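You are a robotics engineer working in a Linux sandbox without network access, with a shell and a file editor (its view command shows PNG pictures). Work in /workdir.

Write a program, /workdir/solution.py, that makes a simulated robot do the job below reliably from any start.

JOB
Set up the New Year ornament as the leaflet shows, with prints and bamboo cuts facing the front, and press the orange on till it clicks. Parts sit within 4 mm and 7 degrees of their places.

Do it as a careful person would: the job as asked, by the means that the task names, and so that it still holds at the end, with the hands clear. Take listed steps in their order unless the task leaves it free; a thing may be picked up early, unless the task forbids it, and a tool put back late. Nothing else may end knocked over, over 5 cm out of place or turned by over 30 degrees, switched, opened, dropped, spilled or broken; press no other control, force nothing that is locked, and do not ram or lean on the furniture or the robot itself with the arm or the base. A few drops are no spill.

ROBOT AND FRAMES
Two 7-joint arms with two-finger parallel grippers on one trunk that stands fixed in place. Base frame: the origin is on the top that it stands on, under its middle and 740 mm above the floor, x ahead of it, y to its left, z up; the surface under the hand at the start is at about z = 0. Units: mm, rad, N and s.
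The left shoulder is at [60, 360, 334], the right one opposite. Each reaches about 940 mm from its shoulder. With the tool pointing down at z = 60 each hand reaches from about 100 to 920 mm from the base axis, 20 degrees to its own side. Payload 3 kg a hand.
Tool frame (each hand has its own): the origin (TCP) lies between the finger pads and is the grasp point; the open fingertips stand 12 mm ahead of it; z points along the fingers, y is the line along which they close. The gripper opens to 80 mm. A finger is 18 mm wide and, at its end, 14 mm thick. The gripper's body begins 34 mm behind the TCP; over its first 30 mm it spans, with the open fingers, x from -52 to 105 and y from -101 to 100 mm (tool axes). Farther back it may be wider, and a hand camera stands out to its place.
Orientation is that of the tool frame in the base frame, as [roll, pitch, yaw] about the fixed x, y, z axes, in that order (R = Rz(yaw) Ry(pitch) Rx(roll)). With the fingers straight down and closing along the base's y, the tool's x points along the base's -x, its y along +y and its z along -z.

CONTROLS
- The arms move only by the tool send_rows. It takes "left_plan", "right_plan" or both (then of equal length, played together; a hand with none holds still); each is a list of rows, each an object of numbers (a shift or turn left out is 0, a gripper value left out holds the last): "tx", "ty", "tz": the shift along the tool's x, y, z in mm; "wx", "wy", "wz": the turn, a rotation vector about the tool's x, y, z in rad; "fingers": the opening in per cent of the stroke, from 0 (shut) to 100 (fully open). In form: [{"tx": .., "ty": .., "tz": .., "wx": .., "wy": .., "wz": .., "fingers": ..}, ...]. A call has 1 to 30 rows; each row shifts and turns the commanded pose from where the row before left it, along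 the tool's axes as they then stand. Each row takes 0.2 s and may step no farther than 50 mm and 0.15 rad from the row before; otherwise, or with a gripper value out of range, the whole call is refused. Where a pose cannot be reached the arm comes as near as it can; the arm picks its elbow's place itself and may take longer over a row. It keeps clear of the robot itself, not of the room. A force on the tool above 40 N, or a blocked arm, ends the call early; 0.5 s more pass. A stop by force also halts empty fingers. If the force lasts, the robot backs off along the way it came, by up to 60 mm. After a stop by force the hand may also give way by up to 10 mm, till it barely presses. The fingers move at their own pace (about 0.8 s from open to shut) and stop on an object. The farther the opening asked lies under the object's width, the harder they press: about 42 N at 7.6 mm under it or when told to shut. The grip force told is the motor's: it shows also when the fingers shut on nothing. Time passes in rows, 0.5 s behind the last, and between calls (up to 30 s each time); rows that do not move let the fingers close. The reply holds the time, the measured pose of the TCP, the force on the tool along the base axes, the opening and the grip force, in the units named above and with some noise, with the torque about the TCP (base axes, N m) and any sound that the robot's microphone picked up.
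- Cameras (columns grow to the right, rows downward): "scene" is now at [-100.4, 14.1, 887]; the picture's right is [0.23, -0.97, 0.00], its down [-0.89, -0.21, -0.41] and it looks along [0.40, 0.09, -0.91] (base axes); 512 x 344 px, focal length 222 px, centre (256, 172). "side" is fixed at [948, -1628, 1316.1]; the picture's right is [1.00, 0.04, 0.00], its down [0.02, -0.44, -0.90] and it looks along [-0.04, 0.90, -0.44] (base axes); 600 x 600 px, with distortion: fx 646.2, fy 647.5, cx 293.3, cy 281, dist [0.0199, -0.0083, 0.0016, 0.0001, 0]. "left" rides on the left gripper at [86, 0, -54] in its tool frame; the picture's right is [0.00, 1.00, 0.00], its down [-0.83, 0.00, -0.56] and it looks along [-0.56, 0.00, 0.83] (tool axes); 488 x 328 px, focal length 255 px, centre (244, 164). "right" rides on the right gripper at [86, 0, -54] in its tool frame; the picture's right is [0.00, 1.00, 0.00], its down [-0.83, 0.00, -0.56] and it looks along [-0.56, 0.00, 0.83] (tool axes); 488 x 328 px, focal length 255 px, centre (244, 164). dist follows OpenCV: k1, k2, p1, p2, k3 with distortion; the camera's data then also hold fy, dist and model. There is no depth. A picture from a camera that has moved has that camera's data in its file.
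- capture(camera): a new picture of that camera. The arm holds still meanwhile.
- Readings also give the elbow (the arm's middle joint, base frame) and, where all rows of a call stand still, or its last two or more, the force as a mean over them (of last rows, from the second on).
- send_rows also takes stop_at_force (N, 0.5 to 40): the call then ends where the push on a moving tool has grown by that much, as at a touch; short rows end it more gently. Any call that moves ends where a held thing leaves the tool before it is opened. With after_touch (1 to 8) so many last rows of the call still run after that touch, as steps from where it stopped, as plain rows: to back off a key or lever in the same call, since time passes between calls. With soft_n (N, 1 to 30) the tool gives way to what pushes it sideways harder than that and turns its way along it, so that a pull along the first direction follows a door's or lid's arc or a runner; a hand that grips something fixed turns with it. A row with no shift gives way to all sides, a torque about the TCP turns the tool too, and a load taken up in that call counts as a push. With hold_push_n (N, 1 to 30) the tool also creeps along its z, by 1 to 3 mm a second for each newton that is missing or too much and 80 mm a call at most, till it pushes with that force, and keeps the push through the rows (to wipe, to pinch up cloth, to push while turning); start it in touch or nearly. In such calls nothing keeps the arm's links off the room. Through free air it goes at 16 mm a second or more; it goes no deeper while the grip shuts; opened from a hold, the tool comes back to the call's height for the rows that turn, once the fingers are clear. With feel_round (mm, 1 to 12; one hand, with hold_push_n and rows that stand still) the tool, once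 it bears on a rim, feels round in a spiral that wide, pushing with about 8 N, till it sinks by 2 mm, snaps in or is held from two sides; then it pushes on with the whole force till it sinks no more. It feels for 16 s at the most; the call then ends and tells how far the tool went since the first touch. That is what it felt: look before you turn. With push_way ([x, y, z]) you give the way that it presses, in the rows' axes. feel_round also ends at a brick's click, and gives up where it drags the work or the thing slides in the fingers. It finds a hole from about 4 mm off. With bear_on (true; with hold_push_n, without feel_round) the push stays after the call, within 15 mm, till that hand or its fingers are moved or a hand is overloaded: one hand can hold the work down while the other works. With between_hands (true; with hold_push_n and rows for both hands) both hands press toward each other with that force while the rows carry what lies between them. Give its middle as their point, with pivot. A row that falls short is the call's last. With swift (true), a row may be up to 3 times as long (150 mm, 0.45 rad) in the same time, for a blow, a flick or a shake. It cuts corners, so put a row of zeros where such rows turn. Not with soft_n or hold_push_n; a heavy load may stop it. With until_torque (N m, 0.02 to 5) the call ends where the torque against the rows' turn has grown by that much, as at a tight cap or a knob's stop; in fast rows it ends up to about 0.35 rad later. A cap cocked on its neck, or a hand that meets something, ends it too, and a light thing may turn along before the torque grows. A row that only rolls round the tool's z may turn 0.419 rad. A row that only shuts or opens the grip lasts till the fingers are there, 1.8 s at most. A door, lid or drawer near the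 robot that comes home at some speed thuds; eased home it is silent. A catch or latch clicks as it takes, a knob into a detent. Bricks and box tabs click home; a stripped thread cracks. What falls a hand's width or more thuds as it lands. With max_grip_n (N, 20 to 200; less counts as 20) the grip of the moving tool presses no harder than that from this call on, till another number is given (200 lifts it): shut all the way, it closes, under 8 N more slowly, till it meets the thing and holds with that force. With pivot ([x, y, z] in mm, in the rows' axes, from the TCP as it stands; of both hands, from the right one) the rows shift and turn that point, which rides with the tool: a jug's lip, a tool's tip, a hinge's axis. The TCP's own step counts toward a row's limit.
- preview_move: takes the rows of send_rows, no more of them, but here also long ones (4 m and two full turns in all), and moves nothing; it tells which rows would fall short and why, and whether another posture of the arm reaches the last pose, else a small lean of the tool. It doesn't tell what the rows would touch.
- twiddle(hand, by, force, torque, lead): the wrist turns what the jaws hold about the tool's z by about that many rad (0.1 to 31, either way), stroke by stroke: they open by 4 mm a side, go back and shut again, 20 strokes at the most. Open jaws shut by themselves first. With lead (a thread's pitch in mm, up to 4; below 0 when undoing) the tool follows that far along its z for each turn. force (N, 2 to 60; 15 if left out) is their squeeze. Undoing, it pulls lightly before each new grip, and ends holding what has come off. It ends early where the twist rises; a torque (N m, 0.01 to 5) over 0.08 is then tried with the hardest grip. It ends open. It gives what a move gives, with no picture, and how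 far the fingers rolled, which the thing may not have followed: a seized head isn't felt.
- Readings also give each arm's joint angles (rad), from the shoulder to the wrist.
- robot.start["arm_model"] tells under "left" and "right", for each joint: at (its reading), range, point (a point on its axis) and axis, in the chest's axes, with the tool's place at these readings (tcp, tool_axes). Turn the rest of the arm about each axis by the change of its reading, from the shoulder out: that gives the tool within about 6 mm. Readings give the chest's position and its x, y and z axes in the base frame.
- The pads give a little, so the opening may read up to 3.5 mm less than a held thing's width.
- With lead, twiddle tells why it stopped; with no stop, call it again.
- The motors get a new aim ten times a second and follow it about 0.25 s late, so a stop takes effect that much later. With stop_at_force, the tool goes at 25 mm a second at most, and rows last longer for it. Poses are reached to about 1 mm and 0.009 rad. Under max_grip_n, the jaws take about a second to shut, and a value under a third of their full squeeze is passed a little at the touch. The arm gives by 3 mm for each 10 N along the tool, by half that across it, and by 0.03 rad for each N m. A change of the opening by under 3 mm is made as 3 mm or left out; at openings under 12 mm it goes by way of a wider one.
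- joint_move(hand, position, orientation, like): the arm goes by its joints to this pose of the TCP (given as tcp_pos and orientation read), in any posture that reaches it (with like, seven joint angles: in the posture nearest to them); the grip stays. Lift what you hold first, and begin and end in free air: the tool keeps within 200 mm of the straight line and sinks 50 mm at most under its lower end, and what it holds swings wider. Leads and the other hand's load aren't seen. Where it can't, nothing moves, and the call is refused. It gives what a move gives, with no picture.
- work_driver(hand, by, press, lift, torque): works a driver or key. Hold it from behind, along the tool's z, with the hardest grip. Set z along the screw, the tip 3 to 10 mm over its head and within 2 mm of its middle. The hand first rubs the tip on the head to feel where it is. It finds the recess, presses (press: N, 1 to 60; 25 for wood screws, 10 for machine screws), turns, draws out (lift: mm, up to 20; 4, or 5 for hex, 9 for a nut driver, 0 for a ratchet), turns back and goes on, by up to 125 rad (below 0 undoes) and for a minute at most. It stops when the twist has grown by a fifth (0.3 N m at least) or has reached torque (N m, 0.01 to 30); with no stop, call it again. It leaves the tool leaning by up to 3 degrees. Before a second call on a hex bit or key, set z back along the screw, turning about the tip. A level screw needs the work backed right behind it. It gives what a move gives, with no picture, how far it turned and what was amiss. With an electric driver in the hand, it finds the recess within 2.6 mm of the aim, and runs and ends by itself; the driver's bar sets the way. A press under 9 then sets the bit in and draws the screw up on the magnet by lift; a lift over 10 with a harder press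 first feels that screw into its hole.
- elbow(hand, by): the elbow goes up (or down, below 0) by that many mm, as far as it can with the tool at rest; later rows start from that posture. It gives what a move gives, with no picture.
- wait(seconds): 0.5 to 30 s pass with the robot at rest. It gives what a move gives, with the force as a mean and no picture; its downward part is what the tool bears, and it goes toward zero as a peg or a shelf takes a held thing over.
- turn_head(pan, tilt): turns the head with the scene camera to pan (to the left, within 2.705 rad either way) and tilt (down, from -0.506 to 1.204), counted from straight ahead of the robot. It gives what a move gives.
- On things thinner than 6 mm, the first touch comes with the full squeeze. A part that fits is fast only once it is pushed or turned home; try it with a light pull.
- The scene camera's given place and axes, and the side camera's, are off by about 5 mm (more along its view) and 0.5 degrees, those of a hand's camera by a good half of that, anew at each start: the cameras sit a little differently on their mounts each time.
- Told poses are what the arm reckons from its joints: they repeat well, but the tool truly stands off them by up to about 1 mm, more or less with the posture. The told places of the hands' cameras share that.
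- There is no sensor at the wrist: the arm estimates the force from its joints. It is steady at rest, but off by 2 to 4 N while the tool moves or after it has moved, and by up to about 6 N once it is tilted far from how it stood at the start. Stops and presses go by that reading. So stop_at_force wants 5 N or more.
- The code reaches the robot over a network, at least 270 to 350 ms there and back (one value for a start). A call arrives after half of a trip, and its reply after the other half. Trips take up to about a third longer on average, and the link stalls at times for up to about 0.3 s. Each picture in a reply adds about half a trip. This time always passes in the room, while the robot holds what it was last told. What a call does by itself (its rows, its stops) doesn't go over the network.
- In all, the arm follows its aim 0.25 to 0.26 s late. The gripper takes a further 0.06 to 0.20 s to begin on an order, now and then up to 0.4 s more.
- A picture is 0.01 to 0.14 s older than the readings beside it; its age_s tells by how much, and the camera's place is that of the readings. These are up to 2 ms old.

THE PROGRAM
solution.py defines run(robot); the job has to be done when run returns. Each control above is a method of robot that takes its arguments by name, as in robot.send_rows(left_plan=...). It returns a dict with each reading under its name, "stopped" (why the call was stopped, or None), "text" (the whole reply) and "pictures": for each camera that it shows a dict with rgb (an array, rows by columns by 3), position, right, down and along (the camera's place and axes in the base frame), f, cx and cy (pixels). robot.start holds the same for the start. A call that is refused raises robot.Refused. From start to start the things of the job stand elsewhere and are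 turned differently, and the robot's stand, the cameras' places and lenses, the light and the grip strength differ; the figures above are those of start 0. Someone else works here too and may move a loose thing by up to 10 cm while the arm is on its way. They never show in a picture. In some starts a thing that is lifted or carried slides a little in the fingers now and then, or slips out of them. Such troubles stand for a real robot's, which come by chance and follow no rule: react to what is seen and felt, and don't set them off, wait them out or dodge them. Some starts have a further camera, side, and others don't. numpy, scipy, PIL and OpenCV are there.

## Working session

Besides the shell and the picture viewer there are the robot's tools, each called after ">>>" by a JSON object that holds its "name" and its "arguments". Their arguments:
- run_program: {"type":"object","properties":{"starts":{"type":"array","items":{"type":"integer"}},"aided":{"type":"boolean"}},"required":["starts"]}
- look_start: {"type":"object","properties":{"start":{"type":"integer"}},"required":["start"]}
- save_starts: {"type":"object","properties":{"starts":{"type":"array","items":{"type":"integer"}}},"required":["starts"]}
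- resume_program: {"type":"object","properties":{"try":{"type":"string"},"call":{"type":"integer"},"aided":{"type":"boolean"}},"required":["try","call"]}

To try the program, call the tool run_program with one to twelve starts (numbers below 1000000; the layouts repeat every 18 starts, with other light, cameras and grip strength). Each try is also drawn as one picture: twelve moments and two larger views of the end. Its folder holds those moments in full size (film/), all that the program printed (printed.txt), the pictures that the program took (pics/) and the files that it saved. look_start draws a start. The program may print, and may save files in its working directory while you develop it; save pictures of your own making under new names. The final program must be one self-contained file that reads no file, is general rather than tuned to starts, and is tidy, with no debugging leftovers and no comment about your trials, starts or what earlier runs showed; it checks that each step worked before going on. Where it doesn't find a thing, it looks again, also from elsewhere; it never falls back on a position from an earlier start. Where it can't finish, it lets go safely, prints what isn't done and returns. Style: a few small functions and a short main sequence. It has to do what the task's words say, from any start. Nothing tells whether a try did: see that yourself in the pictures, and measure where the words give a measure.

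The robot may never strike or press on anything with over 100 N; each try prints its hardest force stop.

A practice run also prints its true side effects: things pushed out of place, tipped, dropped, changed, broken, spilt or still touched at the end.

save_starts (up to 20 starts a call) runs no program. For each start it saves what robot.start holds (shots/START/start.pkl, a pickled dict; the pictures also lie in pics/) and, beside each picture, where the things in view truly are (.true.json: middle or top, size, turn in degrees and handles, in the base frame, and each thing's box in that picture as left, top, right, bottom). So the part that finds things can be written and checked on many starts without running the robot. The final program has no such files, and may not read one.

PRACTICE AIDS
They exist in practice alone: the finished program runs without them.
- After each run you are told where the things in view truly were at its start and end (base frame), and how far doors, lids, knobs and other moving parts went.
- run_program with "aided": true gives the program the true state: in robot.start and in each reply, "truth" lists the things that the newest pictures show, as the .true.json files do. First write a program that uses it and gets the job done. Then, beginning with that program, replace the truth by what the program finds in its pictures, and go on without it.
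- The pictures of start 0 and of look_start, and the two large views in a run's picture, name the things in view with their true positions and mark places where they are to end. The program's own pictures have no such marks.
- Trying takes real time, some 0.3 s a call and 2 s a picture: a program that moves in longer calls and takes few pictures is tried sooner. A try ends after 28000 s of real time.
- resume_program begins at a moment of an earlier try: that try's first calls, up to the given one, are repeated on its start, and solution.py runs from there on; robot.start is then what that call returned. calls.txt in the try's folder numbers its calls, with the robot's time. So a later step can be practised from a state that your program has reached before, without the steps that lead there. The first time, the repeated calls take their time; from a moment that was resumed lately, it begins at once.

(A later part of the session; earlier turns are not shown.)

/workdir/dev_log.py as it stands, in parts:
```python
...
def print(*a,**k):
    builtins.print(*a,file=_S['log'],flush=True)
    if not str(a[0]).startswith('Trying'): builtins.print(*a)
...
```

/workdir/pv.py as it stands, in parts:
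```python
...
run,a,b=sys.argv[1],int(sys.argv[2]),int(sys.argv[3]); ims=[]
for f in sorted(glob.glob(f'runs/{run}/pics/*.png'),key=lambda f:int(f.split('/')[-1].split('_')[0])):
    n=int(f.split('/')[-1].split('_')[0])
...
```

```bash
cd /workdir && cat src/g_find.py
```

```text
# ---------------------------------------------------------------- finding the things

ON_TABLE = leeway(10, 15, lift=0.05, tilt=0.02)
CLEAR = 0.88  # the merit from which a thing counts as seen
EVERYWHERE = np.array([[20, -700], [800, 740]])
FIRST = operator.itemgetter(0)


def likeness(shots, kind, poses, dots=1500):
    return sum(np.array(shot.likeness(kind, poses, dots)) for shot in shots)


def merit(shots, thing, things, lenience=0):
    """How well the pictures bear a thing out, by its edges and, less, by its colours."""
    (score,), (area,) = likeness(shots, thing.kind, thing.world()[None])
    share, count = support(shots, [thing], things, lenience)
    return share * count / (count + 15) + min(score / (area + 50), 2) / 4 * (1 - lenience)


def peaks(poses, scores, count, distance, angle=np.pi, axes=(0,)):
    """The best poses that differ from each other, in place or by the way that one of these axes points."""
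    best = []
    for k in np.argsort(-scores)[:5000]:
        alike = [poses[best, :3, axis] @ poses[k, :3, axis] >= np.cos(angle) for axis in axes]
        if len(best) < count and not np.all([norm(poses[best, :3, 3] - poses[k, :3, 3]) < distance, *alike], 0).any():
            best.append(k)
    return poses[best]


def climb(shots, kind, poses, moves):
    """Takes each pose to where the colours match best, by ever smaller shares of the moves about its middle."""
    moves, middle = np.diag(moves * [1, 1, 1, 1, 1, kind.period > 0])[moves > 0], flat(*kind.shape.middle)
    moves, poses, scores = np.vstack([np.zeros(6), moves, -moves]), poses.copy(), np.zeros(len(poses))
    for scale, dots in ((0.6, 500), (0.3, 1000), (0.12, 1500)):
        steps, moving = middle @ pose(*np.split(moves * scale, 2, 1)) @ inv(middle), np.arange(len(poses))
        for _ in range(8):
            near = poses[moving, None] @ steps
            found = likeness(shots, kind, near.reshape(-1, 4, 4), dots)[0].reshape(len(near), -1)
            poses[moving], scores[moving] = near[np.arange(len(near)), found.argmax(1)], found.max(1)
            moving = moving[found.argmax(1) > 0]
            if not len(moving):
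                break
    return poses, scores


def level_moves(step, degrees):
    return np.array([step, step, 0, 0, 0, degrees * DEG])


def odd_spots(shots, things, area, step, levels, rests):
    """Each of the rests on each spot where the pictures show something unknown, on the table or a known thing."""
    spots = grid(*(np.arange(low, high, step) for low, high in area.T), np.add(levels, 8))
    odd = np.nansum([shot.strangeness(spots) - 0.8 for shot in shots], 0) > 0
    spots = spots[odd & on_table(shots[0].table, spots)]
    blocks = MAST + [b for thing in things for b in thing.blocks()]
    borne = clearance(balls(0, spots - 10 * Z)[:, None], blocks) < 0
    spots = spots[borne & (clearance(balls(5, spots)[:, None], blocks, -np.inf) >= 0)]
    return (flat(*(spots - 8 * Z).T)[:, None] @ rests).reshape(-1, 4, 4)


def settle(shots, thing, things):
    """Turns a standing thing to where it fits the pictures best. Gives its merit."""
    kind, tried = thing.kind, []
    poses, scores = climb(shots, kind, flat(*thing.world()[:3, 3], kind.yaws), level_moves(4, 8))
    starts = peaks(poses, scores, 4, np.inf, min(kind.period / 6, 25) * DEG)
    for T, reaches in [(T, (4, 2.5, 1.5)) for T in starts] + [(starts[0], (12, 8, 6, 4, 2.5, 1.5))]:
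        thing.attach(thing.parent, T)
        fit(shots, [thing], things, {thing: ON_TABLE}, reaches)
        tried.append((merit(shots, thing, things), thing.T))
    best, thing.T = max(tried, key=FIRST)
    return best


def in_view(shots, kind, poses, dots):
    """Those of the poses that the pictures show enough of, and their scores; poor ones are rated by the pixel."""
    score, area = likeness(shots, kind, poses, dots)
    shown = area > kind.shape.area / 100
    return poses[shown], np.maximum(score[shown], score[shown] / area[shown])


def standing(shots, kind, things, area):
    """Matches, each with its merit, for a thing that stands on the table between two corners."""
    step, wide = np.clip(kind.shape.radius / 5, 5, 20), np.ptp(kind.shape.corners[:, :2], axis=0).max() > 50
    poses = odd_spots(shots, things, area, step, [0], flat(yaw=kind.yaws[:None if wide else 1]))
    poses = peaks(*in_view(shots, kind, poses, 60 + int(kind.shape.radius)), 10, 4 * step, 40 * DEG)
    if len(poses):
        poses = climb(shots, kind, poses, level_moves(step, 15))[0]
        for T in peaks(*in_view(shots, kind, poses, 1500), 3, kind.shape.radius):
            match = Thing(kind, T)
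            yield settle(shots, match, things + [match]), match


def unlikelihood(match, things):
    """What speaks against a pose: that it reaches into known things, or that it touches nothing."""
    dots = carried(match.T, balls(0, match.shape.dots[:400]))
    room = clearance(dots[:, None], [b for thing in things for b in thing.blocks()])
    return 2 * np.mean(room < -3) + max(room.min() - 5, 0) / 20


def fallen(shots, kind, things, area):
    """The same for a thing that lies in any way, perhaps on another. The foot is alike from both ends."""
    turns = grid(range(0, 360, 20), range(0, 91 if kind is FOOT else 181, 45), range(0, kind.period or 1, 45))
    heading, tilt, roll = turns[(turns[:, 1] % 180 > 0) | (turns[:, 2] == 0)].T * DEG
    rests, step = kind.resting(spin(Z, heading) @ spin(X, tilt) @ spin(Z, roll)), np.clip(kind.shape.radius / 5, 6, 20)
    poses, axes = odd_spots(shots, things, area, step, range(0, 120, 5), rests), (0, 2) if kind.period else (2,)
    if len(poses):
        poses = peaks(poses, likeness(shots, kind, poses, 120)[0], 80, 3 * step, 35 * DEG, axes)
        for T in peaks(*climb(shots, kind, poses, leeway(step, 20)), 20, 12, 25 * DEG, axes):
            match = Thing(kind, T)
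            fit(shots, [match], things + [match], {match: leeway(4, 10)}, (4, 3, 2, 1.5))
            yield merit(shots, match, things + [match]) - unlikelihood(match, things), match


def matches(shots, searches, things, area):
    """What the searches (way, kind) find besides the known things."""
    for shot in shots:
        shot.set_backdrop(things)
    for search, kind in searches if shots else ():
        yield from search(shots, kind, things, area)


def evidence(shots, match, things):
    """How much of the pictures a match explains, with some favour for one that stands."""
    trial = Thing(match.kind, match.T)
    fit(shots, [trial], things + [trial], {trial: leeway(1, 0.1)}, (2.5, 1.5))
    share, count = support(shots, [trial], things + [trial])
    amount = count * (1.5 * share - 0.5) + likeness(shots, trial.kind, trial.T[None])[0, 0] / 20
    return amount + 0.18 * abs(amount) * match.standing()


def two_views(cell, thing, distances):
    """Pictures of a thing's place from its front and from another side."""
    spot = thing.centre()
    shots = cell.look(spot, distances, (15, 30), lambda towards: 3 * towards @ thing.world()[:3, 1], subjects=[thing])
    way = sum(unit((shot.camera()[:3, 3] - spot) * [1, 1, 0]) for shot in shots) + 0 * X
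    return shots + cell.look(spot, distances, (25, 40), lambda towards: 3 * (towards @ way) ** 2, subjects=[thing])


def examine(cell, match, searches, things):
    """Looks at a match from close by. Gives the merit of what it turns out to be, and that."""
    shots = two_views(cell, match, (220, 280, 340, 450))
    found = list(matches(shots, searches, things, match.centre()[:2] + [[-50], [50]]))
    score, match = max(found, key=lambda pair: evidence(shots, pair[1], things), default=(0, match))
    LOG('examine %s %.2f %s' % (match.name, score, match.T[:3, 2:].T.ravel()), cell, None, None)
    return score, match


def find(cell, shots, searches, things, near=None):
    """The pose of a thing. What is not clear or may have fallen is examined, and the hands look elsewhere.

    The longer nothing better turns up, the less will do."""
    name, examined = searches[0][1].name, []
    needed = {LEAFLET.name: 0.6, BOARD.name: 0.75, HOLDER.name: 0.8}.get(name, CLEAR)
    spots = grid((220, 500), (-450, -150, 150, 450), [0])
    if near is not None:
        spots = [near, *sorted(spots, key=lambda spot: norm(spot - near))]
    for looks, spot in enumerate([*spots, *spots]):
        doubtful = []
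        for score, match in matches(shots, searches, things, EVERYWHERE):
            if score > 1 and near is None:
                return match.T
            if score > needed - 0.4 and all(norm(match.centre() - other.centre()) > 40 for _, other in examined):
                doubtful.append((score, match))
        if doubtful:
            score, match = max(doubtful, key=FIRST)
            LOG('find %s %.2f %s' % (name, score, match.T[:3, 2:].T.ravel()), cell, None, None)
            if score > needed and near is None:
                return match.T
            examined.append(examine(cell, match, searches, things))
        if examined and max(examined, key=FIRST)[0] > needed - 0.35 * min(looks / 12, 1) ** 2:
            return max(examined, key=FIRST)[1].T
        way = unit(np.r_[DICE.normal(size=2), 0])
        shots = shots[-2:] + cell.look(spot, (400, 470), (15, 30), lambda towards: 3 * towards @ way)
    raise Trouble(f'the {name} is nowhere to be seen')


def seen(cell, shots, thing):
    """The merit of a thing where it is believed to be. All the others become the pictures' backdrop."""
    for shot in shots:
        shot.set_backdrop([other for other in cell.things if other is not thing])
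    return merit(shots, thing, cell.things)


def best_fit(cell, shots, thing, base, guesses):
    """Fits a part and its base from each guess (pose, leeways). The first holds unless another is clearly better.

    They are compared with lenience, as the hand shades the part. Gives the merit of the best."""
    common = {shot.stance: leeway(0.7, 0.1) for shot in shots} | {base: leeway(0.3, 0.3, 0.01, 0.01)}
    common[base.chain()[0]] = leeway(1.5, 0.7, 0.01, 0.01)
    seen(cell, shots, thing)
    before, merits, results = {node: node.T for node in [*common, *thing.chain()]}, [], []
    for T, loose in guesses:
        for node in before:
            node.T = T if node is thing else before[node]
        fit(shots, [thing, *base.chain()], cell.things, common | loose, (6, 4, 3, 2, 1.5, 1.5))
        merits.append(sum(merit([shot], thing, cell.things, 0.45) for shot in shots))
        results.append({node: node.T for node in before})
    LOG('guesses %s' % np.round(np.array(merits) * 100), cell, None, None)
    for node, T in results[np.argmax([merits[0] + 0.12, *merits[1:]])].items():
        node.T = T
    return merit(shots, thing, cell.things)


def measure(cell, shots, thing):
    """Fits a part that has been let go; a flat one may lean in its slot. Gives its merit."""
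    guesses = [(thing.T @ pose(Y * lean / 3, X * lean * DEG), {thing: leeway(1.5, 3, tilt=1.5)})
               for lean in ((0, -3, 3) if thing.kind in SLOTS else (0,))]
    return best_fit(cell, shots, thing, thing.parent or cell.board, guesses)


def shifted(cell, shots, base):
    """Whether the pictures show that the board or the holder is no longer about where it was."""
    before = base.T
    fit(shots, [base], cell.things, {base: leeway(2, 1)})
    (share, count), base.T = support(shots, [base], cell.things), before
    return count > 100 and share < 0.25


def find_again(cell, thing, doubtful=None):
    """Looks for a thing that was moved or has fallen. What it bears comes along, the doubtful part only perhaps."""
    for _ in range(2 * bool(thing.parent)):
        shots = two_views(cell, thing, (200, 260, 340))
        if measure(cell, shots, thing) > 0.55:
            thing.lost = False
            return
        if shifted(cell, shots, thing.chain()[0]):
            find_again(cell, thing.chain()[0], thing)
    group = [thing] + [other for other in cell.things if thing in other.chain()[:-1]]
    guises = [joined([(part.kind, inv(thing.world()) @ part.world()) for part in group if part is not left_out])
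              for left_out in dict.fromkeys([None, doubtful])]
    searches = list(itertools.product([standing] if thing in (cell.board, cell.holder) else [standing, fallen], guises))
    others, near = [other for other in cell.things if other not in group], thing.centre() * [1, 1, 0]
    thing.attach(None, find(cell, two_views(cell, thing, (350, 420)), searches, others, near))
    thing.lost = False
    LOG('found again', cell, thing, [])


def front_view(cell, thing):
    back = thing.world()[:3, 1]
    return cell.look(thing.centre(), (190, 230, 270), (40, 50), lambda towards: 4 * towards @ back, subjects=[thing])


def from_front(shots, thing):
    """Those of the pictures that show a thing's front."""
    return [shot for shot in shots if unit(shot.camera()[:3, 3] - thing.centre()) @ thing.world()[:3, 1] < -0.33]


def study(cell, thing):
    """Makes out from close by which way a standing thing faces."""
    shots = []
    for _ in range(4):
        shots += front_view(cell, thing)
        if not shots or seen(cell, shots, thing) < 0.2 or settle(shots, thing, cell.things) < 0.7:
            raise Lost(thing)
        LOG('study', cell, thing, shots)
        if from_front(shots, thing):
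            return


def learn_table(cell, shots):
    """Takes each camera's colour balance and the table's outline from the first pictures."""
    top = []
    for arm in cell.arms:
        points, colours = map(np.vstack, zip(*[shot.bare_table() for shot in shots if shot.arm is arm]))
        table = np.median(colours[(points[:, 0] > 50) & (abs(points[:, 1]) < 450)], 0)
        pads = np.median([shot.pad_colour() for shot in shots if shot.arm is arm], 0)
        arm.gain = np.float32(table / TABLE if table.max() < 248 else pads / PAD)
        top.append(points[agreement(tint(colours / arm.gain), tint(table / arm.gain)) > -1, :2])
    cells, counts = np.unique(np.vstack(top) // 30, axis=0, return_counts=True)
    cell.table = ConvexHull(cells[counts > 2] * 30 + 15).equations
    for shot in shots:
        shot.balance()
        shot.table = cell.table


def overview(cell):
    """Pictures of the whole table from high up."""
    shots, cell.floor = [], ABOVE_ALL
    for arm in cell.arms:
        arm.gain = np.ones(3, np.float32)
        cell.grip(arm, 80)
        cell.reach(arm, flat(z=max(0, 380 - arm.aim[2, 3])) @ arm.aim)
    for arm in cell.arms:
        cell.park(arm)
    for arm in cell.arms:
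        side = np.sign(arm.points[0, 1])
        for x, y in ((180, 100), (330, 500), (540, 300), (440, -60)):
            shots += cell.look([x, side * y, 0], (470, 520), (0, 15, 30), lambda towards: -8 * towards[:, 2], [arm])
        cell.park(arm)
    if len({shot.arm for shot in shots}) < 2:
        raise Trouble('a hand gets no view of the table')
    learn_table(cell, shots)
    return shots


def calibrate(cell, board, shots):
    """Finds how the cameras sit on the hands, from their own pads and from views of the board all round.

    These views are added to the shots."""
    pads, close = Thing(PADS, flat(z=5000)), [copy.copy(shot) for shot in shots]  # apart from all else
    for shot in close:
        shot.stance = pads
    for arm in cell.arms:
        ways = np.zeros((1, 3))
        for tilt in (0, 40, 40, 50):
            for shot in cell.look(board.T[:3, 3], (250, 290), [tilt],
                                  lambda towards: 3 * np.maximum(towards @ ways.T, 0).sum(1), [arm]):
                shots.append(shot)
                ways = np.vstack([ways, unit((shot.camera() - board.T)[:3, 3] * [1, 1, 0]) * (tilt > 0)])
        cell.park(arm)
    loose = {board: leeway(4, 2, 0.05, 0.02), **{arm.mount: leeway(4, 0.5) for arm in cell.arms}}
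    fit(shots, [board], cell.things, loose, (5, 4, 3, 2))
    loose |= {shot.stance: leeway(0.5, 0.07) for shot in shots}
    fit(shots + close, [board, pads], cell.things + [pads], loose, (7, 5, 3, 2, 1.5, 1.5))


def survey(cell):
    """Finds every thing on the table."""
    things = cell.things = []
    shots = overview(cell)
    board = cell.board = Thing(BOARD, find(cell, shots, [(standing, BOARD)], things))
    things.append(board)
    loose = {board: leeway(8, 3, 0.05, 0.02), **{arm.mount: leeway(4, 0.5) for arm in cell.arms}}
    fit(shots, [board], things, loose, (6, 4, 3, 2, 1.5))
    filled = joined([(HOLDER, flat()), *SLOTS.items()])
    holder = cell.holder = Thing(HOLDER, find(cell, shots, [(standing, filled)], things))
    things += [holder] + [Thing(kind, T, holder) for kind, T in SLOTS.items()]
    cell.leaflet = Thing(LEAFLET, find(cell, shots, [(standing, LEAFLET)], things))
    things.append(cell.leaflet)
    cell.floor = FREE_AIR
    calibrate(cell, board, shots)
    fit(shots, things[1:5], things, {holder: ON_TABLE})
    for kind in (TRAY, FOOT, LARGE, SMALL, FRUIT, BAMBOO, BAMBOO, BARREL, TUB, TUB):
        things.append(Thing(kind, find(cell, shots, [(standing, kind)], things)))
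    LOG('survey', cell, None, [])
```

```bash
cd /workdir && cat > cs.py <<'E'
"""python cs.py run from to [cols] [scale]: contact sheet of a run's pictures"""
import sys,glob,cv2,numpy as np
run,a,b=sys.argv[1],int(sys.argv[2]),int(sys.argv[3]); cols=int(sys.argv[4]) if sys.argv[4:] else 5; k=float(sys.argv[5]) if sys.argv[5:] else .75
fs=sorted([(int(f.split('/')[-1].split('_')[0]),f) for f in glob.glob(f'runs/{run}/pics/*.png')]); ims=[]
for n,f in fs:
    if a<=n<=b and ('left' in f or 'right' in f):
        im=cv2.resize(cv2.imread(f),None,fx=k,fy=k,interpolation=cv2.INTER_AREA); cv2.putText(im,f.split('/')[-1][:-4],(3,14),0,.5,(255,0,255),2); ims.append(im)
while len(ims)%cols: ims.append(ims[0]*0)
cv2.imwrite('pics/cs.png',np.vstack([np.hstack(ims[i:i+cols]) for i in range(0,len(ims),cols)])); print(len(ims))
E
ls runs/038_start177/pics | grep png | sort -n | head -130 | tr '\n' ' '; python cs.py 038_start177 215 400
```

```text
000_left.png 000_right.png 000_scene.png 000_side.png 017_left.png 021_left.png 025_left.png 028_left.png 038_right.png 042_right.png 045_right.png 049_right.png 060_left.png 065_left.png 072_left.png 080_left.png 092_right.png 097_right.png 101_right.png 106_right.png 124_right.png 127_right.png 130_right.png 138_right.png 145_right.png 146_left.png 150_right.png 151_left.png 155_right.png 156_left.png 162_right.png 163_left.png 174_right.png 177_right.png 180_right.png 189_right.png 197_right.png 198_left.png 201_right.png 202_left.png 207_right.png 208_left.png 213_right.png 214_left.png 225_left.png 229_left.png 232_left.png 241_left.png 249_left.png 250_right.png 253_left.png 254_right.png 259_left.png 260_right.png 265_left.png 266_right.png 280_right.png 283_right.png 286_right.png 296_right.png 301_right.png 302_left.png 306_right.png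 307_left.png 311_right.png 312_left.png 317_right.png 318_left.png 324_right.png 328_right.png 332_right.png 335_right.png 339_right.png 342_right.png 347_right.png 350_right.png 353_right.png 357_right.png 360_right.png 364_right.png 367_right.png 370_right.png 375_right.png 382_right.png 390_right.png 393_right.png 398_right.png 410_left.png 413_left.png 416_left.png 422_left.png 426_left.png 430_left.png 433_left.png 437_left.png 445_right.png 452_left.png 455_left.png 462_right.png 466_right.png 469_right.png 472_right.png 476_right.png 479_right.png 483_right.png 486_right.png 489_right.png 492_right.png 496_right.png 500_right.png 504_right.png 507_right.png 510_right.png 520_left.png 524_left.png 531_right.png 534_right.png 539_right.png 542_right.png 549_left.png 556_right.png 559_right.png 565_right.png 570_right.png 573_right.png 576_right.png 580_right.png 583_right.png 586_right.png 589_right.png 45
```

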